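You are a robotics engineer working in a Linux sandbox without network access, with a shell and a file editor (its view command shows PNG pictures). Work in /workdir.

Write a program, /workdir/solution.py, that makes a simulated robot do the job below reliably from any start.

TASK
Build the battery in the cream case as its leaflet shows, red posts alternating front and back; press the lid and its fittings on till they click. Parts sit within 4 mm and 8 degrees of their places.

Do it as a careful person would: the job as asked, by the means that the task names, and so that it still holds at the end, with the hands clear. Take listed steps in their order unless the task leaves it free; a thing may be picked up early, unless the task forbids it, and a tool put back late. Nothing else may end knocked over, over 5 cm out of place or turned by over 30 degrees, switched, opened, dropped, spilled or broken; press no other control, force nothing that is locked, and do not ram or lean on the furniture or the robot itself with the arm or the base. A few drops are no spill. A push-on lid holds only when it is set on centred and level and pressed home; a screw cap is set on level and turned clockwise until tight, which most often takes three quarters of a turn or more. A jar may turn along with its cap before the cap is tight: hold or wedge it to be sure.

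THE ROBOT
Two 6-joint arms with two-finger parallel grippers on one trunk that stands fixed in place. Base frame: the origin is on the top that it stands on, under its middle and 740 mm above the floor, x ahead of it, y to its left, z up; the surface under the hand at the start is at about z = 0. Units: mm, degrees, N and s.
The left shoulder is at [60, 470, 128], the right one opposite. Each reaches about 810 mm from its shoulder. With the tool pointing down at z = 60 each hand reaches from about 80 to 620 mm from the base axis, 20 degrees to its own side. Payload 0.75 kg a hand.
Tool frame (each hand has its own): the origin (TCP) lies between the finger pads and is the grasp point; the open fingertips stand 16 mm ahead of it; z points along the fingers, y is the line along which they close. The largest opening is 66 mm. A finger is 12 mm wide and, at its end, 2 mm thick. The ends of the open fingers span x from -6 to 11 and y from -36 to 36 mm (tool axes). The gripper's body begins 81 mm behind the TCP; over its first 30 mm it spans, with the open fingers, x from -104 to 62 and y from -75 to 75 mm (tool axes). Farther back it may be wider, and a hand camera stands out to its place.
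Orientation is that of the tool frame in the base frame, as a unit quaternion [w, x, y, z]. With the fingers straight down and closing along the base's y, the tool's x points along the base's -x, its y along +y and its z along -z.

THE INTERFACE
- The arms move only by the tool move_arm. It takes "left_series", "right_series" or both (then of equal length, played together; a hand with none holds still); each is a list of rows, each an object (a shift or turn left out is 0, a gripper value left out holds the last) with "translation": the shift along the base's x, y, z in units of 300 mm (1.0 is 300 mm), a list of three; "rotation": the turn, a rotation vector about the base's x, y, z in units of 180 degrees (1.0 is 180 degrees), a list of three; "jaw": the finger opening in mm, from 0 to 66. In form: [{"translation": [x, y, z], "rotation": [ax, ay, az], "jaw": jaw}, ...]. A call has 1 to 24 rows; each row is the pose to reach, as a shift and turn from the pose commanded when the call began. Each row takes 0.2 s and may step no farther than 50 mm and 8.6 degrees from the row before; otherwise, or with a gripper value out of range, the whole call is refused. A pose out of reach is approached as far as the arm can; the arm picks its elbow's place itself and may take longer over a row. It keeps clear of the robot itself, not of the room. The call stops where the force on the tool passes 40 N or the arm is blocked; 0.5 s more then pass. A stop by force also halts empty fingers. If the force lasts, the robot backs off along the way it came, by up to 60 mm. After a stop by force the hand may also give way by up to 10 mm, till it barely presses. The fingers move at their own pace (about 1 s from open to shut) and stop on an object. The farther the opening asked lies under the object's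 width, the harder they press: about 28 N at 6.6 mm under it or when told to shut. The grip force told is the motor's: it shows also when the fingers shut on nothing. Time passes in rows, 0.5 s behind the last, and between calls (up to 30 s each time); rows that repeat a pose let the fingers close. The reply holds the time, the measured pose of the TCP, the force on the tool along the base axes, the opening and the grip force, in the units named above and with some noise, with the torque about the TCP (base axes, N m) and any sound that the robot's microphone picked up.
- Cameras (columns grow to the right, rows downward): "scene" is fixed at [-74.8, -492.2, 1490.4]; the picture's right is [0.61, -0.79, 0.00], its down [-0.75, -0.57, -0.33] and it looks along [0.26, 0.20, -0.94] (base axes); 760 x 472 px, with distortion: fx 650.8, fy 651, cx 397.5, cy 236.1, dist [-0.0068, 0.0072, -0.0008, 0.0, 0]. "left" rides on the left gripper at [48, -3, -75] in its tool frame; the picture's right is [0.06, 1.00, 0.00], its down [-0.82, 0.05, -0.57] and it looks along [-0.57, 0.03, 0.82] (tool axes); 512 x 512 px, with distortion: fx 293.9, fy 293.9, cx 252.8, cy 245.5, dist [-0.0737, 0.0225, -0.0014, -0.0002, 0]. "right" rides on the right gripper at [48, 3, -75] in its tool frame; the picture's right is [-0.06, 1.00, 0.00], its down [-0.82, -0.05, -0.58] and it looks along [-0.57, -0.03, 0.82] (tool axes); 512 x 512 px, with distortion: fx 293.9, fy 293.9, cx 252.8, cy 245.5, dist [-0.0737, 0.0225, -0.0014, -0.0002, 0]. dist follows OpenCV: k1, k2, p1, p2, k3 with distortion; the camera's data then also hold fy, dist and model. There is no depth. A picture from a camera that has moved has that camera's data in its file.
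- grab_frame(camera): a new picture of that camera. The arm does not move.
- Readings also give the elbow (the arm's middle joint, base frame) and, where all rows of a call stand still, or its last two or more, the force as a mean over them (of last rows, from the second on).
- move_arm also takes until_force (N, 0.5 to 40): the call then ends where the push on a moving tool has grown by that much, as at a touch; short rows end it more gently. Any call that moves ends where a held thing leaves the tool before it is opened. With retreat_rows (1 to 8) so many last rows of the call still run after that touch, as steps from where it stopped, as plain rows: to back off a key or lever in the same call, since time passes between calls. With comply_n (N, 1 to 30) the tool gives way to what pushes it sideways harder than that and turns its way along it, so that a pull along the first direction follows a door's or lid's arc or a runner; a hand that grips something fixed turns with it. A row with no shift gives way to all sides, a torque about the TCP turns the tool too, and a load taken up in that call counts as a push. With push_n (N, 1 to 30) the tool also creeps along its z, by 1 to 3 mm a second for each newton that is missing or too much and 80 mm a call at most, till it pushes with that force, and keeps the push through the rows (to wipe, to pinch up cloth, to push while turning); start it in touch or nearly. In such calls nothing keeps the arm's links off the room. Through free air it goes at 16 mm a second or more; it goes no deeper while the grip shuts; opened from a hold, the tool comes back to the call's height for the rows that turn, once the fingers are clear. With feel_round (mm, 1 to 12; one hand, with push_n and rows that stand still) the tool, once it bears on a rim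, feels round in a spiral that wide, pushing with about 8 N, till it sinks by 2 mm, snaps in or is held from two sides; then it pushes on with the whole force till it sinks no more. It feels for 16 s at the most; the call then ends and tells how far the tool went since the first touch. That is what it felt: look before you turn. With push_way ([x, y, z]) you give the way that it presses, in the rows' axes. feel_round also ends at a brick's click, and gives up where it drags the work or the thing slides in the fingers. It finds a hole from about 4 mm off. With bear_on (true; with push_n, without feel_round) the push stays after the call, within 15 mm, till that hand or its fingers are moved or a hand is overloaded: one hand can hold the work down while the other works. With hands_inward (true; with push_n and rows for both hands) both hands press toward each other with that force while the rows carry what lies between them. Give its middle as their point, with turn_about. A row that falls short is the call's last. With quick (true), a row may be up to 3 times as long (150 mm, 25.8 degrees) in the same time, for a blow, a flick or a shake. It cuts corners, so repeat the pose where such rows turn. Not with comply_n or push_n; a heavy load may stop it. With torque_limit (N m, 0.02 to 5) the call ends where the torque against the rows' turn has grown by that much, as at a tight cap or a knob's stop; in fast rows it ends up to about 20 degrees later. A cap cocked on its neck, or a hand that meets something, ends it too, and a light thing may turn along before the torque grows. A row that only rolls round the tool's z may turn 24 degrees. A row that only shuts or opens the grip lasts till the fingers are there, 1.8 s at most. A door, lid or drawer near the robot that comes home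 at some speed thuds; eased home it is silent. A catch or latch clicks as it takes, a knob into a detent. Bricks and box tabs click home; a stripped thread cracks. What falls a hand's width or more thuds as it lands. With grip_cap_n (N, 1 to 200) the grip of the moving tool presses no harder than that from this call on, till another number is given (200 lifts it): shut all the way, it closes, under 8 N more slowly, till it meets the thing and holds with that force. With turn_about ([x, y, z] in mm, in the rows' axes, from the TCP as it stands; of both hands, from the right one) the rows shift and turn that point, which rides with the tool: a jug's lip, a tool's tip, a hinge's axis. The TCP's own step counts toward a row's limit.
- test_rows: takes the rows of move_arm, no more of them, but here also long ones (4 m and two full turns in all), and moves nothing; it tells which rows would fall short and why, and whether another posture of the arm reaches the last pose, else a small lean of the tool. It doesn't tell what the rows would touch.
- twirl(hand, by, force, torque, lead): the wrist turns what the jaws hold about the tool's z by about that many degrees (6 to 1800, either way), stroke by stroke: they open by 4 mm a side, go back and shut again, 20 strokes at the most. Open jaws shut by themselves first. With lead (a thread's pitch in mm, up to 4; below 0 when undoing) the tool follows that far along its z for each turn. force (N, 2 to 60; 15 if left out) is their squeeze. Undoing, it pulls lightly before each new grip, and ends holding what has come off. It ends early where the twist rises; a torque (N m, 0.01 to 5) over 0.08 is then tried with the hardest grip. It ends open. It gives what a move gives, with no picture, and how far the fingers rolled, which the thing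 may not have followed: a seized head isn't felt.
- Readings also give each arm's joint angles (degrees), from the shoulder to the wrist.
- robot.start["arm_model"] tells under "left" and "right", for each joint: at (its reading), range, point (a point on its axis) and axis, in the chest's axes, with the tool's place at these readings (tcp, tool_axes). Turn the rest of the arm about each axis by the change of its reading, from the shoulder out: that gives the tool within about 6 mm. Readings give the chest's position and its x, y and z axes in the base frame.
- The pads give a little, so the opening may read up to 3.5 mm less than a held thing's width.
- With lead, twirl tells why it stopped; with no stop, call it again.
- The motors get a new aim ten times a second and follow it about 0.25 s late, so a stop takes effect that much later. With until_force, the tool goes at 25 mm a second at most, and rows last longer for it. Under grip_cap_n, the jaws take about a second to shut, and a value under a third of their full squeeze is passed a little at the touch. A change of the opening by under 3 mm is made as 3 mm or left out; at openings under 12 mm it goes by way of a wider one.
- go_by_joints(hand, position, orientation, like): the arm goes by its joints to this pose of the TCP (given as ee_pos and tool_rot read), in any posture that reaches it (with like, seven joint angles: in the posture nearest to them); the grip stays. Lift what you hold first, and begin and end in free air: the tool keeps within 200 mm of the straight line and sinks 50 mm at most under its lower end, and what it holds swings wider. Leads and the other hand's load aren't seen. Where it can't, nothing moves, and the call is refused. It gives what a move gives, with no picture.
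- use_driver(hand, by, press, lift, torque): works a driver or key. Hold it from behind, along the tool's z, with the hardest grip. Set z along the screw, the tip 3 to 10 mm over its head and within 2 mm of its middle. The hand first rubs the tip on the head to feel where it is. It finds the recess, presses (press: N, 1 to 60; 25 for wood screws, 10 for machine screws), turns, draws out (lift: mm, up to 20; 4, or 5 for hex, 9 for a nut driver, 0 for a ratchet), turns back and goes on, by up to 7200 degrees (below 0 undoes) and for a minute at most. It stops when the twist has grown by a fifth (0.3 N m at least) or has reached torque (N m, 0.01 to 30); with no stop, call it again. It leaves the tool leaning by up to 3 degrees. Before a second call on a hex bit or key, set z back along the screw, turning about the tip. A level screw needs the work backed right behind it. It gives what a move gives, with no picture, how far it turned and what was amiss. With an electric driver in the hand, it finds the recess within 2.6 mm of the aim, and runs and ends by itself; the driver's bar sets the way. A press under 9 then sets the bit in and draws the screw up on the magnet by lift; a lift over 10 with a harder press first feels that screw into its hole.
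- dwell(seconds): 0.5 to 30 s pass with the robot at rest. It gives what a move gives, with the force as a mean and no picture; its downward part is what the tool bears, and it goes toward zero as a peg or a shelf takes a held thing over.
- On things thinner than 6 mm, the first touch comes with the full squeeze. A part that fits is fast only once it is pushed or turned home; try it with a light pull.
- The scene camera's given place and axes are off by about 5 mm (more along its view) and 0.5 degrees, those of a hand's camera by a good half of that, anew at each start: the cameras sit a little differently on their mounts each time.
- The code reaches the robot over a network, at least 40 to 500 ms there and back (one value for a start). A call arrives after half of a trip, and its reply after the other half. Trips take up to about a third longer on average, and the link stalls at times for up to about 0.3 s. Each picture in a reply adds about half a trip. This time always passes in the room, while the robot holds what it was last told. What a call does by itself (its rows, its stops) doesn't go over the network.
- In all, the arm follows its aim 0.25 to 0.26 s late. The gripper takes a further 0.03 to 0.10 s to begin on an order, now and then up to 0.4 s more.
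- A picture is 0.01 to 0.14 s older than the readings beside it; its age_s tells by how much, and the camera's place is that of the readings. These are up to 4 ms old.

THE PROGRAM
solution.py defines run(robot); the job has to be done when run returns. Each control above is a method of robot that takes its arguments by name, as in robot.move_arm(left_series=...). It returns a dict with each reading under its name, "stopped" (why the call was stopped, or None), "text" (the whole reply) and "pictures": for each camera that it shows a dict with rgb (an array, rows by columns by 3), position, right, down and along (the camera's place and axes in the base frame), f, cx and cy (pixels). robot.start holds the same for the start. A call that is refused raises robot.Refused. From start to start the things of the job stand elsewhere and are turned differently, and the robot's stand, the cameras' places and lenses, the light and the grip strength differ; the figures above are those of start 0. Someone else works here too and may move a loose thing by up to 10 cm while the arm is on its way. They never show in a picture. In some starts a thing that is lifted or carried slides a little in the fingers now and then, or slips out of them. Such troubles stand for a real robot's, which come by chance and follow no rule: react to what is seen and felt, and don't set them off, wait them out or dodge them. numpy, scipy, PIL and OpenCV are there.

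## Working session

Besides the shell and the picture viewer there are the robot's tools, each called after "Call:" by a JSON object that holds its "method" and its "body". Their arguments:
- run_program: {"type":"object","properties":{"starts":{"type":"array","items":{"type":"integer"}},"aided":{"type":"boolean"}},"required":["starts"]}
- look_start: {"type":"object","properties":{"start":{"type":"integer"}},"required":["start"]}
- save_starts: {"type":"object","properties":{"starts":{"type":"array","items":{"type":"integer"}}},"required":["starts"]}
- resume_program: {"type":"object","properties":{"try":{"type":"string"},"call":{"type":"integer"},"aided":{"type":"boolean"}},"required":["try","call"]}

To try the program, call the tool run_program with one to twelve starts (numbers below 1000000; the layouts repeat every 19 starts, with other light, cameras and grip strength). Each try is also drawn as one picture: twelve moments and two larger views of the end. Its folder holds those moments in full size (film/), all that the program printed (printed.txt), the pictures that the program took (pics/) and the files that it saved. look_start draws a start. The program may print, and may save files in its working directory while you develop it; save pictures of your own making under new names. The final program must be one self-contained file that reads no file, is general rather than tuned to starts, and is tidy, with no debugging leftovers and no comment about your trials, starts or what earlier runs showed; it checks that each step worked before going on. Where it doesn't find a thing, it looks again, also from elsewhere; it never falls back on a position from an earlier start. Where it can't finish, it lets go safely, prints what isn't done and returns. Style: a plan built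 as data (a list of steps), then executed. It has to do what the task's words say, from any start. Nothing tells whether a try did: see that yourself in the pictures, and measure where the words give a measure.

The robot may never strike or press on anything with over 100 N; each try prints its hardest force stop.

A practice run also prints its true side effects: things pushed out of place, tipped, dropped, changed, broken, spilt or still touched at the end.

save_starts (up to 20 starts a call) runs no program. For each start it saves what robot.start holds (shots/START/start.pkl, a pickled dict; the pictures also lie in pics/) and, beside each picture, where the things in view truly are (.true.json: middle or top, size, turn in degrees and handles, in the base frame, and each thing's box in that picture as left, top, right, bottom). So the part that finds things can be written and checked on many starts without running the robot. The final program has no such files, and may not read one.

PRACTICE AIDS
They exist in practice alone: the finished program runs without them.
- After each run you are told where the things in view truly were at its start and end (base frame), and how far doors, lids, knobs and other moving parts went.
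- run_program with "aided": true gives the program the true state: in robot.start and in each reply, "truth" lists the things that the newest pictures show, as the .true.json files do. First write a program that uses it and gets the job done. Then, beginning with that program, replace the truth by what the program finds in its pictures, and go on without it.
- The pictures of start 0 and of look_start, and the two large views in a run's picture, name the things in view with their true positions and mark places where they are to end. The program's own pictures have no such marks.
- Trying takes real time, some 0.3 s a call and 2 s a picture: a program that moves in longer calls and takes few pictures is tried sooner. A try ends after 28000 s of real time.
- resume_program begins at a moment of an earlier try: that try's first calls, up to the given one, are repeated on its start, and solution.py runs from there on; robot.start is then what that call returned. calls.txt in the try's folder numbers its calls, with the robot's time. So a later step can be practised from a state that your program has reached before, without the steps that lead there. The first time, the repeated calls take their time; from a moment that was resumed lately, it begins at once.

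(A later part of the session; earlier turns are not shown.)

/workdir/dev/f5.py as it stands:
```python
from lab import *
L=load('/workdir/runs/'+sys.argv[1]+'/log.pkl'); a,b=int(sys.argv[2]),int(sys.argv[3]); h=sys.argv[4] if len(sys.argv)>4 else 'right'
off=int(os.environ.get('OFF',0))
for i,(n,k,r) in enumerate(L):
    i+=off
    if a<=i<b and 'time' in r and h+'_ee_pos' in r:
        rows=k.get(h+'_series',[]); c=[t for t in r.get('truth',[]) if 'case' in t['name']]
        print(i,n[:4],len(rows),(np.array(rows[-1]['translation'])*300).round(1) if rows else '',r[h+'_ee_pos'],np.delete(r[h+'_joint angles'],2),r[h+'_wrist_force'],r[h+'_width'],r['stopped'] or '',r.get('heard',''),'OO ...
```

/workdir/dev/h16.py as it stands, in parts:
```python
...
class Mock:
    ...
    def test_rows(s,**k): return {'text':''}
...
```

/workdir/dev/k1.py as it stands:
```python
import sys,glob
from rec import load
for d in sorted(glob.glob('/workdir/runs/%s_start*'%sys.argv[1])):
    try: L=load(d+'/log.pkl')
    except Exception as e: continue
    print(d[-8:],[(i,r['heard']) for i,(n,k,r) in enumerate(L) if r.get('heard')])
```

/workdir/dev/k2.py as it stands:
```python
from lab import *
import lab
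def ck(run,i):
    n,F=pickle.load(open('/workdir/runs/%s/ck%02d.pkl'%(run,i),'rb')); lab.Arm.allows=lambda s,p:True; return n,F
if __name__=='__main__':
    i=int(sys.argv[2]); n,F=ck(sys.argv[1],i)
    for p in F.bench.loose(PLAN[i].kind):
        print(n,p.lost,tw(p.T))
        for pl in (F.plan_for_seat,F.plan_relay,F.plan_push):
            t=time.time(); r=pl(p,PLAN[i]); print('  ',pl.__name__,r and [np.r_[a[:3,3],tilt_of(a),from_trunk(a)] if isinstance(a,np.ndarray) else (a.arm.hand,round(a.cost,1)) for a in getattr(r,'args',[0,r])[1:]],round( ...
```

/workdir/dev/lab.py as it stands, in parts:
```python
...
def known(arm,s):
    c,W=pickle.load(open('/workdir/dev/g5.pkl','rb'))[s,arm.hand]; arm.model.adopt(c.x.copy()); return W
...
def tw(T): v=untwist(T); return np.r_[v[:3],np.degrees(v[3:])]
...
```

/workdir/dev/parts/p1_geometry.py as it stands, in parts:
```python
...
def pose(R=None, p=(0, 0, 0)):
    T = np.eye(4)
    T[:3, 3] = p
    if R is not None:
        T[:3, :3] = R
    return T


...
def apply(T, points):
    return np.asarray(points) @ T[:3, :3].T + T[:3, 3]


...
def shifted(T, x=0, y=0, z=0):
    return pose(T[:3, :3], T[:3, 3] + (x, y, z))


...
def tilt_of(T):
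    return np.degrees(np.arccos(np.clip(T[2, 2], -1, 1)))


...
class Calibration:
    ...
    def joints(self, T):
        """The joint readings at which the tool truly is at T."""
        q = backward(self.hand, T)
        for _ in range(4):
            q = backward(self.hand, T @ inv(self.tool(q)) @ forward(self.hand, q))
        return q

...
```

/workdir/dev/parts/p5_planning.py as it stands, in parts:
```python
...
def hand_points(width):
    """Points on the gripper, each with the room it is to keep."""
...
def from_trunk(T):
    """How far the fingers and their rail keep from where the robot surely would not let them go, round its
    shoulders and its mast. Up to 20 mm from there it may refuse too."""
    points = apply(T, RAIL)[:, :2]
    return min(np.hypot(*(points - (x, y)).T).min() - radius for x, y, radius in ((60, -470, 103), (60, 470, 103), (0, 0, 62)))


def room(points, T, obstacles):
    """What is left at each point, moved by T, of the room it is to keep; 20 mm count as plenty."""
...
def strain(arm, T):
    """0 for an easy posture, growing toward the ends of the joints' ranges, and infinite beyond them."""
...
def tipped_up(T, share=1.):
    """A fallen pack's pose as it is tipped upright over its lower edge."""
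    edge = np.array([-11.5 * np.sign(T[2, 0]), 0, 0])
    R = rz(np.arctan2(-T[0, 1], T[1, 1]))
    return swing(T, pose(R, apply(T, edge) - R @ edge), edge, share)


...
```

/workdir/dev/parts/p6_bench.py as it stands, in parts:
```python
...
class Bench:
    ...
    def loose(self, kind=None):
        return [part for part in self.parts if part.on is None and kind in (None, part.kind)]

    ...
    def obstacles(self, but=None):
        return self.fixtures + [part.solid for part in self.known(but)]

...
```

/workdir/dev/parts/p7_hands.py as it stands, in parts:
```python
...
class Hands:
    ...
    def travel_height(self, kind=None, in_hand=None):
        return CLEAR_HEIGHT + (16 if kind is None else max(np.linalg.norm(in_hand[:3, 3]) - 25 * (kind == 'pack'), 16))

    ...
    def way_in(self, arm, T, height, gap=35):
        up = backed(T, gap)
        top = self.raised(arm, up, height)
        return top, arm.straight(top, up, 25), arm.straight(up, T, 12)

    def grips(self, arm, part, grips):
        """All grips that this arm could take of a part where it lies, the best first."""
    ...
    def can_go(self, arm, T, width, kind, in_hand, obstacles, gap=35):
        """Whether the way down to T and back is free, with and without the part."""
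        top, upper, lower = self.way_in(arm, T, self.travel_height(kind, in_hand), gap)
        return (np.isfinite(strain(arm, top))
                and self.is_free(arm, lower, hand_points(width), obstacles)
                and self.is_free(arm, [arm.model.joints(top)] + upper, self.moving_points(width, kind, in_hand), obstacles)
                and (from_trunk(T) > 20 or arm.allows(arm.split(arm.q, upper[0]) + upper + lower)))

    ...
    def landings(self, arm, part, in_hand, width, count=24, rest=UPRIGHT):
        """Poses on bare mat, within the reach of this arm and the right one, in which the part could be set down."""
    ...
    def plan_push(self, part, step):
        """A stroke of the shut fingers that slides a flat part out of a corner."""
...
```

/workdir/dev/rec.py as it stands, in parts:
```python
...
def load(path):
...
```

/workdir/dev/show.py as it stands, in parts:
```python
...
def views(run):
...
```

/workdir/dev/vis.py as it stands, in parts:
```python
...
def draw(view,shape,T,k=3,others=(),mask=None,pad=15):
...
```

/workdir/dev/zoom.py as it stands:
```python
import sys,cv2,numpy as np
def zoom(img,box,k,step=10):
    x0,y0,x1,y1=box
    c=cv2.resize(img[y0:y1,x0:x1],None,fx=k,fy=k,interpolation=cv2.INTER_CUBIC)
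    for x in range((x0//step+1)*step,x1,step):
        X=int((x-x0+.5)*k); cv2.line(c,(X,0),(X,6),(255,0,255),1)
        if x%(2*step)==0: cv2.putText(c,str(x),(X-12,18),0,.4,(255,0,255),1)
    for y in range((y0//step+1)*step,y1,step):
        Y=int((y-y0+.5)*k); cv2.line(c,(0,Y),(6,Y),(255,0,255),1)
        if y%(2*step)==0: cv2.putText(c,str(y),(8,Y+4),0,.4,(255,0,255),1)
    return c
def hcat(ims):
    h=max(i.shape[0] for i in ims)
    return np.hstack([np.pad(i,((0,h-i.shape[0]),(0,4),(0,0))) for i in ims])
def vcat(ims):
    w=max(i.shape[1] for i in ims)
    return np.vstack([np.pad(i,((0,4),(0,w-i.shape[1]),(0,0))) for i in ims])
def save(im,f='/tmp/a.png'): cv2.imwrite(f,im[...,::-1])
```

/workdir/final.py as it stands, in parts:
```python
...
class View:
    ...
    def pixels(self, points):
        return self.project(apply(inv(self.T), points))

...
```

Call:
{"method": "run_program", "body": {"starts": [6,11,15,2,5,9], "aided": true}}

```text
start 6: the program ran to its end; ended at 923 s after 659 calls; force stops 0; side effects: none; picture: runs/025_start6/film.png
truly, at the start (base frame, mm): empty battery case middle [262.0, -135.0, 46.0], turned -92.0 degrees; plate pack middle [459.0, 145.0, 52.0], turned 10.0 degrees; plate pack middle [167.0, 89.0, 52.0], turned -35.0 degrees; plate pack middle [140.0, -181.0, 52.0], turned -164.0 degrees; plate pack middle [161.0, 242.0, 52.0], turned 59.0 degrees; plate pack middle [480.0, 51.0, 52.0], turned -162.0 degrees; plate pack middle [241.0, 13.0, 52.0], turned 97.0 degrees; cell link middle [385.0, -261.0, 5.0], turned 160.0 degrees; cell link middle [352.0, -324.0, 5.0], turned 16.0 degrees; cell link middle [58.0, -191.0, 5.0], turned -30.0 degrees; cell link middle [170.0, 7.0,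 5.0], turned -100.0 degrees; cell link middle [206.0, -532.0, 5.0], turned -11.0 degrees; terminal pillar middle [228.0, -285.0, 20.0], turned 47.0 degrees; terminal pillar middle [185.0, -471.0, 20.0], turned -9.0 degrees; blue battery lid middle [460.0, -120.0, 20.0], turned -93.0 degrees; yellow vent strip middle [142.0, -60.0, 10.0], turned -21.0 degrees
truly, at the end (base frame, mm): empty battery case middle [262.0, -134.0, 46.0], turned -92.0 degrees; plate pack middle [260.0, -205.0, 57.0], turned 88.0 degrees; plate pack middle [261.0, -176.0, 57.0], turned -92.0 degrees; plate pack middle [266.0, -64.0, 57.0], turned -93.0 degrees; plate pack middle [262.0, -148.0, 57.0], turned 88.0 degrees; plate pack middle [264.0, -92.0, 57.0], turned 87.0 degrees; plate pack middle [262.0, -119.0, 57.0], turned -92.0 degrees; cell link middle [283.0, -191.0, 98.0], turned 88.0 degrees; cell link middle [285.0, -134.0, 98.0], turned -92.0 degrees; cell link middle [287.0, -80.0, 98.0], turned 88.0 degrees; cell link middle [242.0, -104.0, 98.0], turned -93.0 degrees; cell link middle [206.0, -532.0, 5.0], turned -11.0 degrees; terminal pillar middle [228.0, -285.0, 20.0], turned 47.0 degrees; terminal pillar middle [185.0, -471.0, 20.0], turned -9.0 degrees; blue battery lid middle [460.0, -120.0, 20.0], turned -93.0 degrees; yellow vent strip middle [142.0, -60.0, 10.0], turned -21.0 degrees
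Stopped: no link can be gripped where it lies. Not done: link from cell 4 to 5, pillar on cell 1, pillar on cell 6, lid, charge eye, vent strip at the + end, vent strip at the - end, red cap, black cap.

start 11: the program ran to its end; ended at 765 s after 501 calls; force stops 0; side effects: none; picture: runs/025_start11/film.png
truly, at the start (base frame, mm): empty battery case middle [295.0, -135.0, 46.0], turned 112.0 degrees; plate pack middle [192.0, -53.0, 52.0], turned 4.0 degrees; plate pack middle [214.0, 287.0, 19.0], turned 81.0 degrees; plate pack middle [91.0, 47.0, 56.0], turned 108.0 degrees; plate pack middle [457.0, 24.0, 52.0], turned 107.0 degrees; plate pack middle [229.0, 128.0, 60.0], turned 91.0 degrees; plate pack middle [436.0, 141.0, 52.0], turned 41.0 degrees; cell link middle [416.0, -429.0, 5.0], turned -104.0 degrees; cell link middle [361.0, -363.0, 5.0], turned 179.0 degrees; cell link middle [284.0, -413.0, 5.0], turned 127.0 degrees; cell link middle [230.0, -406.0, 5.0], turned -91.0 degrees; cell link middle [532.0, -311.0, 5.0], turned 18.0 degrees; terminal pillar middle [346.0, -313.0, 20.0], turned -180.0 degrees; terminal pillar middle [141.0, -273.0, 20.0], turned -116.0 degrees; blue battery lid middle [440.0, -106.0, 20.0], turned -89.0 degrees; yellow vent strip middle [231.0, -321.0, 10.0], turned -42.0 degrees
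truly, at the end (base frame, mm): empty battery case middle [295.0, -135.0, 46.0], turned 112.0 degrees; plate pack middle [321.0, -200.0, 57.0], turned 112.0 degrees; plate pack middle [181.0, -29.0, 12.0], turned 170.0 degrees; plate pack middle [300.0, -147.0, 57.0], turned 112.0 degrees; plate pack middle [311.0, -173.0, 57.0], turned -68.0 degrees; plate pack middle [280.0, -95.0, 57.0], turned 112.0 degrees; plate pack middle [290.0, -121.0, 57.0], turned -68.0 degrees; cell link middle [416.0, -429.0, 5.0], turned -104.0 degrees; cell link middle [361.0, -363.0, 5.0], turned 179.0 degrees; cell link middle [284.0, -413.0, 5.0], turned 127.0 degrees; cell link middle [230.0, -406.0, 5.0], turned -91.0 degrees; cell link middle [532.0, -311.0, 5.0], turned 18.0 degrees; terminal pillar middle [346.0, -313.0, 20.0], turned -180.0 degrees; terminal pillar middle [141.0, -273.0, 20.0], turned -116.0 degrees; blue battery lid middle [440.0, -106.0, 20.0], turned -89.0 degrees; yellow vent strip middle [231.0, -321.0, 10.0], turned -42.0 degrees
Stopped: no pack can be gripped where it lies. Not done: pack in cell 6, link from cell 1 to 2, link from cell 3 to 4, link from cell 5 to 6, link from cell 2 to 3, link from cell 4 to 5, pillar on cell 1, pillar on cell 6, lid, charge eye, vent strip at the + end, vent strip at the - end, red cap, black cap.

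start 15: the program ran to its end; ended at 743 s after 482 calls; force stops 0; side effects: none; picture: runs/025_start15/film.png
truly, at the start (base frame, mm): empty battery case middle [289.0, -246.0, 46.0], turned -90.0 degrees; plate pack middle [265.0, 84.0, 60.0], turned -90.0 degrees; plate pack middle [477.0, -39.0, 52.0], turned -21.0 degrees; plate pack middle [557.0, 89.0, 52.0], turned 112.0 degrees; plate pack middle [129.0, -51.0, 52.0], turned -140.0 degrees; plate pack middle [371.0, 22.0, 60.0], turned -90.0 degrees; plate pack middle [304.0, 192.0, 29.0], turned -130.0 degrees; cell link middle [383.0, -472.0, 5.0], turned -91.0 degrees; cell link middle [195.0, -298.0, 5.0], turned 20.0 degrees; cell link middle [218.0, -416.0, 5.0], turned 75.0 degrees; cell link middle [164.0, -191.0, 5.0], turned 154.0 degrees; cell link middle [153.0, -602.0, 5.0], turned -150.0 degrees; terminal pillar middle [320.0, -101.0, 20.0], turned 21.0 degrees; terminal pillar middle [63.0, -313.0, 20.0], turned -134.0 degrees; blue battery lid middle [465.0, -263.0, 20.0], turned -89.0 degrees; yellow vent strip middle [471.0, -602.0, 10.0], turned 61.0 degrees
truly, at the end (base frame, mm): empty battery case middle [289.0, -246.0, 46.0], turned -90.0 degrees; plate pack middle [289.0, -288.0, 57.0], turned -90.0 degrees; plate pack middle [289.0, -203.0, 57.0], turned 90.0 degrees; plate pack middle [557.0, 89.0, 52.0], turned 112.0 degrees; plate pack middle [290.0, -175.0, 57.0], turned -90.0 degrees; plate pack middle [290.0, -232.0, 57.0], turned -89.0 degrees; plate pack middle [290.0, -259.0, 57.0], turned 90.0 degrees; cell link middle [383.0, -472.0, 5.0], turned -91.0 degrees; cell link middle [195.0, -298.0, 5.0], turned 20.0 degrees; cell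 link middle [218.0, -416.0, 5.0], turned 75.0 degrees; cell link middle [164.0, -191.0, 5.0], turned 154.0 degrees; cell link middle [153.0, -602.0, 5.0], turned -150.0 degrees; terminal pillar middle [320.0, -101.0, 20.0], turned 21.0 degrees; terminal pillar middle [63.0, -313.0, 20.0], turned -134.0 degrees; blue battery lid middle [465.0, -263.0, 20.0], turned -89.0 degrees; yellow vent strip middle [471.0, -602.0, 10.0], turned 61.0 degrees
Stopped: no pack can be gripped where it lies. Not done: pack in cell 6, link from cell 1 to 2, link from cell 3 to 4, link from cell 5 to 6, link from cell 2 to 3, link from cell 4 to 5, pillar on cell 1, pillar on cell 6, lid, charge eye, vent strip at the + end, vent strip at the - end, red cap, black cap.

start 2: the program ran to its end; ended at 1350 s after 940 calls; force stops 2, the hardest at 40 N; side effects: none; picture: runs/025_start2/film.png
truly, at the start (base frame, mm): empty battery case middle [273.0, -79.0, 46.0], turned 137.0 degrees; plate pack middle [132.0, 77.0, 52.0], turned 139.0 degrees; plate pack middle [272.0, 255.0, 52.0], turned 140.0 degrees; plate pack middle [54.0, 158.0, 52.0], turned -177.0 degrees; plate pack middle [467.0, 61.0, 52.0], turned -29.0 degrees; plate pack middle [481.0, 200.0, 52.0], turned 144.0 degrees; plate pack middle [371.0, 60.0, 60.0], turned -90.0 degrees; cell link middle [372.0, -487.0, 5.0], turned -91.0 degrees; cell link middle [298.0, -352.0, 5.0], turned 45.0 degrees; cell link middle [466.0, -336.0, 5.0], turned 139.0 degrees; cell link middle [367.0, -302.0, 5.0], turned -3.0 degrees; cell link middle [169.0, -278.0, 5.0], turned -91.0 degrees; terminal pillar middle [252.0, -292.0, 20.0], turned -137.0 degrees; terminal pillar middle [368.0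, -248.0, 20.0], turned 94.0 degrees; blue battery lid middle [445.0, -119.0, 20.0], turned -90.0 degrees; yellow vent strip middle [303.0, -226.0, 10.0], turned -172.0 degrees
truly, at the end (base frame, mm): empty battery case middle [274.0, -78.0, 46.0], turned 137.0 degrees; plate pack middle [326.0, -126.0, 57.0], turned 137.0 degrees; plate pack middle [265.0, -68.0, 57.0], turned -43.0 degrees; plate pack middle [243.0, -48.0, 57.0], turned 137.0 degrees; plate pack middle [306.0, -106.0, 57.0], turned -43.0 degrees; plate pack middle [223.0, -29.0, 57.0], turned -43.0 degrees; plate pack middle [285.0, -88.0, 57.0], turned 137.0 degrees; cell link middle [259.0, -93.0, 98.0], turned 137.0 degrees; cell link middle [270.0, -42.0, 98.0], turned -43.0 degrees; cell link middle [311.0, -81.0, 98.0], turned -43.0 degrees; terminal pillar middle [340.0, -110.0, 113.0], turned 61.0 degrees; terminal pillar middle [239.0, -13.0, 113.0], turned -128.0 degrees; blue battery lid middle [274.0, -78.0, 108.0], turned 137.0 degrees; yellow vent strip middle [237.0, -56.0, 129.0], turned -44.0 degrees; yellow vent strip middle [299.0, -113.0, 129.0], turned 137.0 degrees; green charge eye middle [282.0, -50.0, 127.0], turned -109.0 degrees
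The battery is built.

start 5: the program ran to its end; ended at 1793 s after 1280 calls; force stops 0; side effects: none; picture: runs/025_start5/film.png
truly, at the start (base frame, mm): empty battery case middle [211.0, -153.0, 46.0], turned 172.0 degrees; plate pack middle [178.0, 197.0, 56.0], turned 92.0 degrees; plate pack middle [265.0, 122.0, 60.0], turned -90.0 degrees; plate pack middle [482.0, 125.0, 52.0], turned 150.0 degrees; plate pack middle [165.0, 119.0, 52.0], turned -152.0 degrees; plate pack middle [90.0, -47.0, 52.0], turned 4.0 degrees; plate pack middle [283.0, -24.0, 52.0], turned -159.0 degrees; cell link middle [418.0, -361.0, 5.0], turned 108.0 degrees; cell link middle [292.0, -323.0, 5.0], turned -134.0 degrees; cell link middle [121.0, -301.0, 5.0], turned 47.0 degrees; cell link middle [202.0, -302.0, 5.0], turned -174.0 degrees; cell link middle [180.0, -364.0, 5.0], turned 75.0 degrees; terminal pillar middle [362.0, -350.0, 20.0], turned 138.0 degrees; terminal pillar middle [415.0, -275.0, 20.0], turned 83.0 degrees; blue battery lid middle [382.0, -99.0, 20.0], turned -93.0 degrees; yellow vent strip middle [480.0, -258.0, 10.0], turned -89.0 degrees
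truly, at the end (base frame, mm): empty battery case middle [211.0, -152.0, 46.0], turned 171.0 degrees; terminal pillar middle [144.0, -120.0, 113.0], turned -108.0 degrees; blue battery lid middle [211.0, -152.0, 108.0], turned 171.0 degrees; yellow vent strip middle [168.0, -154.0, 129.0], turned 171.0 degrees; yellow vent strip middle [251.0, -167.0, 129.0], turned -9.0 degrees; green charge eye middle [201.0, -124.0, 127.0], turned -176.0 degrees; red post cap middle [286.0, -139.0, 127.0], turned -174.0 degrees; black post cap middle [476.0, -414.0, 12.0], turned -78.0 degrees; refilled battery middle [298.0, 480.0, 58.0], turned -90.0 degrees; red terminal boot middle [343.0, 350.0, 15.0], turned -90.0 degrees; brass thumb nut middle [284.0, 350.0, 6.0], turned -90.0 degrees; terminal spacer middle [230.0, 350.0, 5.0], turned -90.0 degrees; black terminal boot middle [343.0, 294.0, 15.0], turned -90.0 degrees; brass thumb nut middle [284.0, 294.0, 6.0], turned -90.0 degrees; terminal spacer middle [230.0, 294.0, 5.0], turned -90.0 degrees; white vent filter middle [403.0, 322.0, 9.0], turned -90.0 degrees
Stopped: no red cap is to be found. Not done: red cap, black cap.

start 9: the program ran to its end; ended at 916 s after 555 calls; force stops 2, the hardest at 49 N; side effects: none; picture: runs/025_start9/film.png
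truly, at the start (base frame, mm): empty battery case middle [273.0, -110.0, 46.0], turned -90.0 degrees; plate pack middle [106.0, 186.0, 52.0], turned -139.0 degrees; plate pack middle [181.0, 112.0, 56.0], turned 102.0 degrees; plate pack middle [232.0, 242.0, 52.0], turned -80.0 degrees; plate pack middle [396.0, 249.0, 56.0], turned -179.0 degrees; plate pack middle [453.0, 170.0, 52.0], turned -174.0 degrees; plate pack middle [175.0, -56.0, 52.0], turned -47.0 degrees; cell link middle [371.0, -309.0, 5.0], turned -118.0 degrees; cell link middle [259.0, -420.0, 5.0], turned -89.0 degrees; cell link middle [449.0, -393.0, 5.0], turned 8.0 degrees; cell link middle [231.0, -516.0, 5.0], turned 41.0 degrees; terminal pillar middle [449.0, -327.0, 20.0], turned 87.0 degrees; terminal pillar middle [200.0, -351.0, 20.0], turned 155.0 degrees; blue battery lid middle [411.0, -115.0, 20.0], turned 85.0 degrees; yellow vent strip middle [283.0, -267.0, 10.0], turned -136.0 degrees; yellow vent strip middle [156.0, -266.0, 10.0], turned -97.0 degrees
truly, at the end (base frame, mm): empty battery case middle [274.0, -109.0, 46.0], turned -89.0 degrees; plate pack middle [274.0, -95.0, 57.0], turned -89.0 degrees; plate pack middle [126.0, 61.0, 12.0], turned 34.0 degrees; plate pack middle [203.0, -141.0, 37.0], turned -6.0 degrees; plate pack middle [397.0, 250.0, 56.0], turned -178.0 degrees; plate pack middle [453.0, 170.0, 52.0], turned -174.0 degrees; plate pack middle [272.0, -39.0, 57.0], turned -89.0 degrees; cell link middle [259.0, -420.0, 5.0], turned -89.0 degrees; cell link middle [449.0, -393.0, 5.0], turned 8.0 degrees; cell link middle [175.0, -405.0, 5.0], turned 32.0 degrees; cell link middle [231.0, -516.0, 5.0], turned 41.0 degrees; terminal pillar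 middle [449.0, -327.0, 20.0], turned 87.0 degrees; terminal pillar middle [200.0, -351.0, 20.0], turned 155.0 degrees; blue battery lid middle [411.0, -115.0, 20.0], turned 85.0 degrees; yellow vent strip middle [283.0, -267.0, 10.0], turned -136.0 degrees; yellow vent strip middle [156.0, -266.0, 10.0], turned -97.0 degrees
/dev/parts/p2_vision.py", line 258, in <genexpr>
    du, dv = (sample(cv2.Sobel(image, -1, *order) * scale, pixels) for order in ((1, 0), (0, 1)))
              ~~~~~~^^^^^^^^^^^^^^^^^^^^^^^^^^^^^^^^^^^^^^^^^^^^^^
  File "/workdir/dev/parts/p2_vision.py", line 159, in sample
    return found.reshape(pixels.shape[:-1] + image.shape[2:]).astype(np.float32)
           ~~~~~~~~~~~~~~~~~~~~~~~~~~~~~~~~~~~~~~~~~~~~~~~~~~~~~~~~~^^^^^^^^^^^^
  File "/workdir/dev/wrap.py", line 7, in boom
    def boom(*a): raise Exception('cpu guard')
                  ^^^^^^^^^^^^^^^^^^^^^^^^^^^^
Exception: cpu guard
```

```bash
cd /workdir/dev; python3 k1.py 025 | cut -c1-220; for s in 6 11 15 2 5 9; do echo == $s; grep -h "TROUBLE\|push\|stock" ../runs/025_start$s/notes.txt | cut -c1-110; done; grep "relay\|STEP 5" ../runs/025_start11/notes.txt | tail -n 3
```

```text
_start11 []
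_start15 []
5_start2 [(718, 'snap'), (772, 'snap'), (803, 'snap'), (855, 'snap'), (891, 'snap'), (932, 'snap')]
5_start5 [(665, 'snap'), (719, 'snap'), (754, 'snap'), (791, 'snap')]
5_start6 []
5_start9 []
== 6
 353  515 TROUBLE pack in cell 4 the pack cannot be seated as it is held
 375  538 TROUBLE pack in cell 4 the fingers shut to 57 mm on the pack
 575  797 TROUBLE link from cell 4 to 5 no link can be gripped where it lies
 656  897 TROUBLE link from cell 4 to 5 no link can be gripped where it lies
== 11
 417  641 TROUBLE pack in cell 6 the pack is not where it was
 426  654 TROUBLE pack in cell 6 no pack can be gripped where it lies
 498  750 TROUBLE pack in cell 6 no pack can be gripped where it lies
== 15
 209  339 TROUBLE pack in cell 5 the pack cannot be seated as it is held
 311  499 TROUBLE pack in cell 4 the pack slipped out of the fingers
 395  636 TROUBLE pack in cell 6 no pack can be gripped where it lies
 479  733 TROUBLE pack in cell 6 no pack can be gripped where it lies
== 2
== 5
 850 1297 TROUBLE red cap the red cap does not sit home
1018 1485 TROUBLE red cap no red cap is to be found
1277 1782 TROUBLE red cap no red cap is to be found
== 9
 366  594 TROUBLE pack in cell 3 something is in the way of the pack
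 367  596 TROUBLE pack in cell 3 the pack slipped out of the fingers
 473  771 TROUBLE pack in cell 5 the pack slipped out of the fingers
 554  885 stock: lost pack 0.3971288555438939 973
 554  885 stock: lost red cap 0.2995672981552048 517
    self.take_stock(views, near is None)
  File "/workdir/dev/parts/p8_scout.py", line 183, in take_stock
 325  495   relay pack [438.4  141.32  -0.43   0.41  -0.21  40.87] left 23 180 [152. -24.   0.   0.   0. 120.]
 389  594 STEP 5 pack in cell 6 cpu 108
 389  594   relay pack [209.13 237.26  10.5  -56.78  66.7   66.12] left 52 180 [ 136.  -24.    0.   -0.   -0. -150.]
```

```bash
cd /workdir/dev; grep -A16 "STEP 5" ../runs/025_start11/notes.txt | grep -v find | cut -c1-120; echo; grep -B8 -A6 "^ 353" ../runs/025_start6/notes.txt | cut -c1-120; echo;  grep -B7 -A1 "^ 209" ../runs/025_start15/notes.txt | cut -c1-120; echo; grep -A60 "STEP 17" ../runs/025_start5/notes.txt | grep -v "base\|find" | cut -c1-130
```

```text
 389  594 STEP 5 pack in cell 6 cpu 108
 389  594   relay pack [209.13 237.26  10.5  -56.78  66.7   66.12] left 52 180 [ 136.  -24.    0.   -0.   -0. -150.]
 393  605 confirm pack 0.65 169 [-1.26 -0.39  0.45 -0.35  0.15 -1.2 ]
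 395  608 confirm pack 0.62 337 [-0.15  0.2  -0.85  0.14  0.03  0.08]
 402  614 confirm pack 0.61 339 [ 0.32  0.59 -0.57  0.33  0.18  0.39]
 416  641   anchor jump [-0.07 -0.26  0.61  0.14 -0.08 -0.01] 641.3
 417  641 confirm pack 0.25 175 [-3.7   2.46 -0.77  2.59 -0.68  4.09]
 417  641 TROUBLE pack in cell 6 the pack is not where it was

 325  479 confirm pack 0.68 128 [ 0.66  0.56  0.4   0.25 -0.63 -0.35]
 328  484   held 0.33 -> 0.54 [ 0.35  0.02  0.41 -0.53  1.11  0.67]
 332  489   held 0.46 -> 0.52 [ 0.18  0.08 -0.31 -0.18 -0.11 -0.03]
 336  494 confirm pack 0.65 121 [ 0.24 -1.58 -0.42 -0.58 -0.13  0.38]
 336  494   direct [136.99  89.64  -0.45  -0.16  -0.65 119.78] 1.5 160
 340  502 confirm pack 0.58 132 [ 3.01  4.89 -0.1   2.43 -1.56 -0.  ]
 342  504 confirm pack 0.55 274 [-0.22 -1.04 -0.99 -1.    0.21  0.02]
 350  511 confirm pack 0.67 173 [-2.06 -0.92  1.8  -0.77  1.29  0.4 ]
 353  515   held 0.21 -> 0.70 [ 0.67  0.82 -0.28 -0.33  0.15 -0.27]
 353  515 TROUBLE pack in cell 4 the pack cannot be seated as it is held
 361  524 confirm pack 0.55 118 [ 0.74  0.26 -2.63 -0.21 -0.55 -0.51]
 361  524   direct [131.75  92.05  -1.96   1.14  -0.87 119.65] 1.7 160
 364  526 confirm pack 0.57 137 [-1.93  0.24 -2.33  0.18  1.24 -0.07]
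 366  527 confirm pack 0.55 283 [-0.07 -0.14 -0.03 -0.12 -0.09  0.29]
 373  534 confirm pack 0.57 173 [ 0.11 -0.67  1.81 -0.39 -0.1   0.11]
 375  538 TROUBLE pack in cell 4 the fingers shut to 57 mm on the pack

 192  319   base 0.91 353 [-0.01  0.94 -0.14 -0.01  0.02  0.51]
 192  319   inspect 0.44 56 [ 0.53 -0.17 -0.    0.16  0.34 -0.26]
 192  319 STEP 2 pack in cell 5 cpu 79
 192  319   direct [263.91  82.41   8.87   0.32   0.39 -90.19] 2.0 160
 195  323 confirm pack 0.58 132 [-4.93 -4.31 -2.03 -2.79  2.93 -0.74]
 197  325 confirm pack 0.6 272 [ 0.28 -0.36 -0.42 -0.2  -0.22  0.06]
 206  335 confirm pack 0.53 173 [ 0.11 -0.58  0.16 -0.19  0.08  0.41]
 209  339   held 0.42 -> 0.62 [ 4.32  0.55 -1.26  1.24 -5.84 -3.21]
 209  339 TROUBLE pack in cell 5 the pack cannot be seated as it is held
 211  344   held 0.50 -> 0.65 [ 0.06  0.09  0.16 -0.17  0.67 -0.53]

 796 1203 STEP 17 red cap cpu 102
 796 1203   direct [ 233.01 -249.29   -0.66    0.05   -0.17    0.  ] 1.3 160
 800 1216 confirm red cap 0.6 53 [-1.69 -1.01 -0.01 -0.04  0.1  -0.  ]
 802 1219 confirm red cap 0.53 98 [ 1.64  0.25 -0.15 -0.11  0.04  0.  ]
 809 1226 confirm red cap 0.39 45 [-0.11  0.33 -0.07 -0.07  0.05  0.  ]
 812 1231   held 0.47 -> 0.74 [-0.58  0.35  0.85  0.82 -0.64  0.26]
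 815 1237   held 0.50 -> 0.59 [ 0.03 -0.02 -0.03 -0.15  0.18 -0.05]
 817 1240   held 0.43 -> 0.70 [-0.31 -0.19 -0.07 -0.25  2.64 -0.08]
 817 1240   see 0.70 [0.62 1.47 8.49 2.79 0.03 0.23]
 819 1243   held 0.51 -> 0.64 [-0.23 -0.07  0.28 -1.28  1.58 -0.44]
 819 1243   see 0.64 [ 0.33  2.82  4.02  1.2  -1.14  0.34]
 821 1248   held 0.39 -> 0.53 [ 0.15  0.22 -0.94 -0.43  3.85 -0.15]
 821 1248   see 0.53 [ 1.36  2.33  7.34  3.21 -0.59  0.69]
 823 1252   held 0.33 -> 0.63 [ 0.61 -0.02  0.21  0.78 -9.23  0.19]
 823 1252   see 0.63 [-1.23 -3.05  6.15 -9.95  0.52  0.92]
 825 1256   held 0.45 -> 0.60 [-0.54 -0.24  0.95  0.22 -0.68  0.11]
 825 1256   see 0.60 [-0.16 -1.31  5.25 -1.72  0.07  0.45]
 827 1260   held 0.45 -> 0.74 [-0.21 -0.06 -0.14 -1.02  3.39 -0.44]
 827 1260   see 0.74 [ 0.65  1.45  6.46  2.12 -1.06  0.49]
 829 1263   held 0.42 -> 0.64 [ 1.63  0.38 -2.76  0.04  3.39 -0.02]
 829 1263   see 0.64 [ 1.19  2.22  7.95  2.82 -0.27  0.83]
 831 1268   held 0.28 -> 0.50 [-0.26  0.36 -0.37 -0.51  4.55 -0.14]
 831 1268   see 0.50 [ 1.23  2.92  7.3   3.49 -1.06  0.38]
 833 1273   sunk 3.5 [-2.0, -2.6, 0.7]
 835 1274   held 0.29 -> 0.70 [ 0.81  0.05 -1.71  0.87  4.26  0.16]
 835 1274   lowered 0.70 [ 0.2   2.22  4.24  3.96  0.94 -0.47] [0.2, 1.6, 9.3] None
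 836 1276    press 12 [3.2, 6.2, 15.1] [ 0.28  0.7   0.22  0.    0.02 -0.05] 4
 837 1277    press 19 [3.6, 6.2, 18.4] [0.13 0.38 0.24 0.01 0.16 0.47] 4
 838 1278    press 25 [2.2, 4.1, 22.1] [ 0.04 -0.06  0.21  0.    0.   -0.  ] 4
 839 1280    press 29 [1.0, 2.4, 29.2] [ 0.1  -0.04  0.63  0.    0.   -0.  ] 4
 840 1281    press 32 [2.7, 2.1, 32.5] [ 0.07 -0.15  1.54  0.1   0.05  0.  ] 4
 841 1282    press 35 [-0.2, 0.2, 25.6] [-1.08 -0.38  6.18 -0.02  0.89  0.03] 4
 846 1288   inspect 0.41 36 [-0.48  0.6  -0.15 -0.09 -0.07  0.  ]
 848 1292   inspect 0.30 72 [-0.22  0.4  -0.17 -0.07 -0.02  0.  ]
 850 1297   inspect 0.18 126 [-0.72 -0.44 -0.05  0.06 -0.07  0.  ]
 850 1297 TROUBLE red cap the red cap does not sit home
1018 1485 TROUBLE red cap no red cap is to be found
1277 1782 TROUBLE red cap no red cap is to be found
1279 1792 END cpu 155
```

```bash
cd /workdir/dev; cat > crop.py <<'E'
"""crop.py RUN kind calls: crops round the held/nearest part of a kind, plain above and drawn below"""
from show import *
V=views(sys.argv[1]); kind=sys.argv[2]; k=float(os.environ.get('K',2)); R=int(os.environ.get('R',75)); A=[];B=[]
for c in map(int,sys.argv[3:]):
    n=min(V,key=lambda n:abs(n-c)); v=V[n]
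    P=[(not held,np.linalg.norm(T[:3,3]-apply(v.T@inv(v.eye),(0,0,30))),T) for kd,T,lost,on,held in v.parts if kd==kind and T is not None]; T=min(P,key=lambda p:p[:2])[2]
    u=v.pixels(apply(T,KINDS[kind].middle)).clip(R,511-R).astype(int); sl=np.s_[int((u[1]-R)*k):int((u[1]+R)*k),int((u[0]-R)*k):int((u[0]+R)*k)]
    im=np.ascontiguousarray(draw(v,[(KINDS[kind].shape,T)],k,crop=False)[sl]); cv2.putText(im,str(n),(5,20),0,.6,(255,255,0),2); B.append(im)
    A.append(cv2.resize(np.array(v.rgb),None,fx=k,fy=k,interpolation=cv2.INTER_CUBIC)[sl])
save(vcat([hcat(A),hcat(B)]) if os.environ.get('BOTH') else hcat(B))
E
K=1.6 R=90 python3 crop.py 025_start5 'red cap' 812 819 823 835 846
```

```text
(no output)
```

View /tmp/a.png

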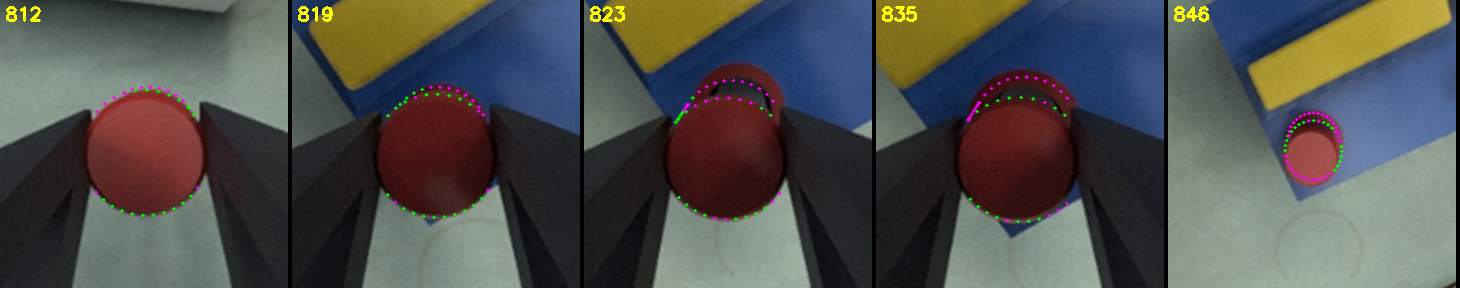

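```bash
cd /workdir/dev; cat > k4.py <<'E'
from lab import *
import lab
lab.Arm.allows=lambda s,p:True
def end(run): return pickle.load(open('/workdir/runs/%s/ckend.pkl'%run,'rb'))[1]
def why(F,arm,T,w,part):
    q=arm.model.joints(T); H=hand_points(w); obs=F.bench.obstacles(part); names=['table','wall','leaf']+[p.kind for p in F.bench.known(part)]
    r=[room(H,T,[o]) for o in obs]; i=int(np.argmin([x.min() for x in r]))
    return np.degrees(q).round(),'strain %.1f %.1f'%(strain(arm,T),strain(arm,shifted(T,z=35))),names[i],r[i].min().round(1),H[r[i].argmin(),:3].round(),'trunk %.0f'%from_trunk(T)
if __name__=='__main__':
    F=end('025_start15'); p=F.bench.loose('pack')[0]; arm=F.bench.left; print(tw(p.T)); k=KINDS['pack']
    G=F.grips(arm,p,k.grips+k.spare_grips); print(len(G))
    for pl in G:
        T=p.T@pl.hold; top,up,lo=F.way_in(arm,T,F.travel_height('pack',inv(pl.hold)))
        print(pl.grip.width,tilt_of(T).round(),*why(F,arm,T,pl.grip.opening,p),F.can_go(arm,T,pl.grip.opening,'pack',inv(pl.hold),F.bench.obstacles(p)),top[:3,3].round(),strain(arm,top),len(F.landings(arm,p,inv(pl.hold),68)))
    print([(q.kind,q.T[:2,3].round()) for q in F.bench.known(p) if np.linalg.norm(q.T[:3,3]-p.T[:3,3])<200])
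    F=end('025_start11'); p=F.bench.loose('pack')[0]; print(tw(p.T),apply(p.T,(0,0,98)))
    for arm in (F.bench.right,F.bench.left):
        for hold,c in k.grips[0].holds[4:6]:
            U=tipped_up(p.T)@hold; print(arm.hand,'U',*why(F,arm,U,68,p))
            for lean in (0,-30,30):
                R=U[:3,:3]@ry(np.radians(lean)); print('   ',lean,*why(F,arm,pose(R,apply(p.T,(0,0,98.5))-R@PADS),68,p))
    F=end('025_start6'); p=F.bench.loose('link')[0]; r=F.plan_push(p,PLAN[10]); print(tw(p.T),tw(F.bench.fixtures[1][1]),r and [(a[:3,3],from_trunk(a)) for a in r.args[1:]])
    print([ (i,r['text'][-60:]) for i,(n,k,r) in enumerate(load('/workdir/runs/025_start6/log.pkl')) if n=='test_rows' and i>570][:4])
E
python3 k4.py 2>&1 | cut -c1-200
```

```text
[557.11  86.1    1.41  -0.16  -0.14 111.26]
0
[]
[132.66 -19.08  10.24 120.86 -16.37 123.58] [228.44 -39.76  11.84]
right U [ 83.  22.  83.  -0.  76. -85.] strain 0.0 0.0 table -54.2 [-112.    8. -124.] trunk 40
    0 [ 69.  29.  89.  -0.  63. -99.] strain 0.0 0.0 case -15.1 [ 30.  40. -50.] trunk 150
    -30 [  57.   36.   82.   28.   77. -122.] strain 0.0 0.0 case -37.5 [ 30.  40. -50.] trunk 168
    30 [ 82.  31.  92. -34.  65. -69.] strain 0.0 0.0 table -4.6 [-112.    8. -140.] trunk 97
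right U [82. 22. 83. -0. 76. 94.] strain 0.0 0.0 table 1.1 [ 62.  -9. -95.] trunk 43
    0 [68. 29. 89. -0. 63. 80.] strain 0.0 0.0 case -16.3 [-26. -40. -50.] trunk 153
    -30 [ 81.  31.  92. -34.  65. 111.] strain 0.0 0.0 case -0.2 [ -3. -34.  16.] trunk 100
    30 [56. 37. 81. 28. 77. 58.] strain 0.0 0.0 case -38.5 [-26. -40. -50.] trunk 168
left U [-84.  29.  72.   2.  81. 109.] strain 0.0 0.2 table -54.2 [-112.    8. -124.] trunk 40
    0 [-72.  44.  62.   2.  76. 120.] strain 0.6 1.0 case -15.1 [ 30.  40. -50.] trunk 150
    -30 [-64.  67.  22. -22. 110. 124.] strain inf inf case -37.5 [ 30.  40. -50.] trunk 168
    30 [-83.  37.  80.  37.  58.  91.] strain 0.0 0.0 table -4.6 [-112.    8. -140.] trunk 97
left U [-83.  29.  71.   2.  81. -71.] strain 0.0 0.2 table 1.1 [ 62.  -9. -95.] trunk 43
    0 [-72.  44.  61.   2.  76. -60.] strain 0.7 1.2 case -16.3 [-26. -40. -50.] trunk 153
    -30 [-83.  37.  80.  36.  58. -88.] strain 0.0 0.0 case -0.2 [ -3. -34.  16.] trunk 100
    30 [-63.  72.  13. -23. 114. -57.] strain inf inf case -38.5 [-26. -40. -50.] trunk 168
[ 204.98 -528.74   -0.36    0.04    0.37  168.91] [ 260.   -582.      0.      0.      0.      0.64] [(array([ 173.83, -516.37,   17.78]), np.float64(12.215363678826037)), (array([ 213.08, -524.06,   1
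[(575, 'ol turned by [-7.0, 13.0, -3.0] degrees about the base axes)'), (655, 'ol turned by [-7.0, 13.0, -3.0] degrees about the base axes)'), (656, 'ol turned by [-7.0, 13.0, -3.0] degrees about the 
```

```bash
cd /workdir/dev; grep -B6 "^ 311.*TROUBLE" ../runs/025_start15/notes.txt | cut -c1-120; grep -v "find\|sighting" ../runs/025_start9/notes.txt | awk '$1>200 && $1<475' | grep -v " base\| confirm" | cut -c1-125 | awk 'NR<=22 || /STEP|TROUB|relay|direct/ {print}' | head -50;  K=1.2 R=130 python3 crop.py 025_start15 pack 206 209 309; cp /tmp/a.png /tmp/b.png; K=1.2 R=130 python3 crop.py 023_start10 pack 351; python3 -c "
import cv2,numpy as np; cv2.imwrite('/tmp/a.png',np.hstack([cv2.imread('/tmp/b.png'),cv2.imread('/tmp/a.png')]))"
```

```text
 296  469   inspect 0.56 80 [ 0.33  0.09  0.15 -0.07  0.2  -0.64]
 296  469 STEP 4 pack in cell 4 cpu 92
 297  469   relay pack [308.06 138.65  19.25 -52.04 -69.74 -80.87] left 52 180 [152.   8.   0.   0.   0.  60.]
 301  482 confirm pack 0.61 169 [ 1.13  1.46  1.03  0.48  0.46 -0.13]
 303  485 confirm pack 0.65 341 [-1.07 -0.37 -0.88 -0.11 -0.12  0.47]
 309  491 confirm pack 0.7 347 [-0.46 -0.25 -0.48 -0.23  0.15 -0.02]
 311  499 TROUBLE pack in cell 4 the pack slipped out of the fingers
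 280  429 STEP 0 pack in cell 1 cpu 338
 280  429   direct [170.68 -50.95  -1.71  -0.28  -0.27 -46.66] 0.4 170
 298  484   held 0.35 -> 0.68 [-0.5   0.93  0.5   0.24  0.31  0.05]
 300  487   held 0.31 -> 0.63 [ 0.69  0.16  6.5  -0.05  0.46 -0.68]
 302  489   see 0.62 [ 0.75  2.31  7.82  0.4  -0.15 -0.16]
 304  493   see 0.60 [ 0.73  0.58  4.99  0.74  0.22 -0.01]
 306  497   see 0.63 [-1.21  1.28  4.58  0.43  0.79 -0.22]
 308  500   see 0.62 [ 0.57  0.17  4.91  0.33  0.41 -0.24]
 310  504   see 0.63 [ 0.62 -0.07  5.61  0.32  0.41 -0.28]
 312  508   see 0.60 [-1.51  0.92  8.19  0.5   0.84 -0.3 ]
 314  512   see 0.64 [-0.32  0.06  3.26  0.17  0.23 -0.38]
 316  513   see 0.63 [-0.77 -0.11  4.06  0.2   0.38 -0.38]
 317  515   sunk 4.1 [1.0, -2.0, -1.4]
 319  518   held 0.47 -> 0.61 [ 0.35 -0.11 -1.3  -0.13  0.67  0.04]
 319  518   lowered 0.61 [ 1.79 -1.25  0.52 -0.05 -0.66  0.09] [0.1, 1.5, 0.5] None
 323  523   inspect 0.49 78 [-0.12 -0.27  0.1   0.14 -0.11  0.22]
 323  523 STEP 1 pack in cell 3 cpu 340
 323  523   direct [182.9  118.3    3.94  -5.79  -5.51 103.48] 2.5 160
 338  544   held 0.43 -> 0.61 [ 0.56  1.06 -0.62  2.   -0.11  1.09]
 341  551   held 0.22 -> 0.40 [-1.38 -0.16  5.42 -1.16  5.54 -3.24]
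 343  554   see 0.44 [ 0.05  1.81  7.21  0.17 -0.01 -0.1 ]
 345  558   see 0.44 [0.58 0.63 4.84 0.42 0.42 0.22]
 366  594 TROUBLE pack in cell 3 something is in the way of the pack
 367  596 TROUBLE pack in cell 3 the pack slipped out of the fingers
 382  611   relay pack [ 102.18  191.16   -1.51    1.01    0.05 -137.87] left 23 180 [152. -24.   0.   0.   0. -60.]
 405  671   direct [151.11 -26.72   0.54   0.19   0.31 -59.45] 0.1 180
 436  715 STEP 2 pack in cell 5 cpu 383
 436  715   relay pack [227.82 247.6    0.09   0.08  -0.66 -79.32] left 52 180 [152. -24.   0.   0.   0.  30.]
 458  748   direct [151.16 -27.69  -0.79   0.14   0.45  30.34] 0.1 180
 473  771 TROUBLE pack in cell 5 the pack slipped out of the fingers
```

View /tmp/a.png

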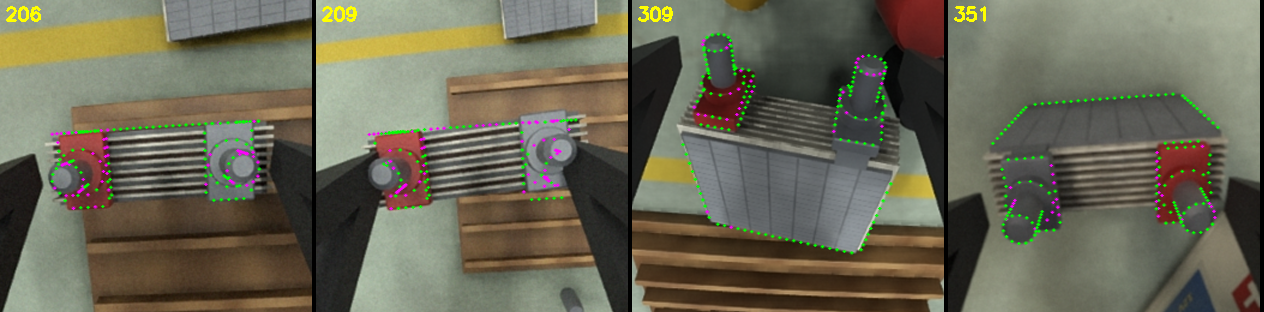

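```bash
cd /workdir/dev
python3 f5.py 025_start15 309 313 left | cut -c1-200; python3 f5.py 025_start11 402 416 left | cut -c1-200;  K=.6 R=250 python3 crop.py 025_start11 pack 402 405 408 412; grep "find pack" ../runs/025_start15/notes.txt | awk '$1>311 && $6>.5' | head -3
```

```text
310 move 2 [0. 0. 0.] [300.1, 234.1, 49.6] [ 44.5   6.1 118.6   0.1  55.6 -43.3] [1.1, -0.6, 1.5] 51.0    ([289.0, -246.0], -90.0)
311 move 16 [  10.5 -106.8   66. ] [314.4, 129.9, 111.9] [ 53.4  15.4  92.1  -0.3  72.1 -34.2] [1.7, -1.8, 1.3] 33.8 stopped in row 16 (left hand): the held thing left the tool; the commanded pose is 
312 move 5 [ 0.2  0.  83. ] [314.5, 129.8, 186.4] [ 53.3  12.4  81.8  -0.1  84.8 -34.3] [0.6, 0.2, -3.8] 5.7    ([289.0, -246.0], -90.0)
403 move 2 [0. 0. 0.] [223.7, 332.5, 36.3] [ 41.9 -13.2 144.4  -2.7  49.3 -57.3] [2.7, -2.4, 2.4] 51.7    ([295.0, -135.0], 112.0)
404 move 16 [ -15.2 -107.7   70.6] [210.1, 230.7, 104.8] [ 59.2  -7.9 123.3  -2.1  66.4 -39.4] [-2.0, 8.5, 1.6] 51.7    ([295.0, -135.0], 112.0)
406 move 2 [0. 0. 0.] [209.9, 230.4, 104.9] [ 59.4  -7.8 123.3  -2.2  66.5 -39. ] [-1.3, 7.9, 1.1] 51.2    ([295.0, -135.0], 112.0)
407 move 7 [  0.7   7.4 152.4] [208.6, 233.3, 247.7] [ 59.5 -13.7 101.1  -2.3  94.7 -39.2] [1.1, -0.7, -9.8] 48.6    ([295.0, -135.0], 112.0)
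409 move 19 [ -76.8 -210.3   -5.2] [134.6, 24.5, 245.1] [ 81.3  21.3  57.5  -2.  103.2 111. ] [-2.1, 13.8, -11.0] 48.6    ([295.0, -135.0], 112.0)
411 move 6 [   9.   -44.1 -128.1] [142.2, -19.9, 120.6] [ 81.4  30.8  65.9  -2.2  85.  111.2] [0.0, -2.1, -0.6] 48.6    ([295.0, -135.0], 112.0)
413 move 3 [ -0.5  -0.7 -15.6] [143.5, -21.3, 108.1] [ 81.4  30.9  68.1  -2.5  81.8 111.4] [0.1, -7.9, 2.8] 0.0 stopped in row 3 (left hand): the held thing left the tool; the commanded pose is now th
414 move 2 [0. 0. 0.] [143.5, -20.8, 108.2] [ 81.4  30.9  68.1  -2.6  82.  111.5] [-0.8, 4.8, -3.4] 66.0    ([295.0, -135.0], 112.0)
415 move 5 [-2.6 15.7 89.7] [141.7, -6.6, 186.1] [ 81.3  26.2  60.9  -2.5  93.5 111.3] [-0.1, -0.3, -4.5] 66.0    ([295.0, -135.0], 112.0)
 334  529    find pack 0.62 0.74 949 [301.6  136.42   0.84   0.11   0.23 -81.62]
```

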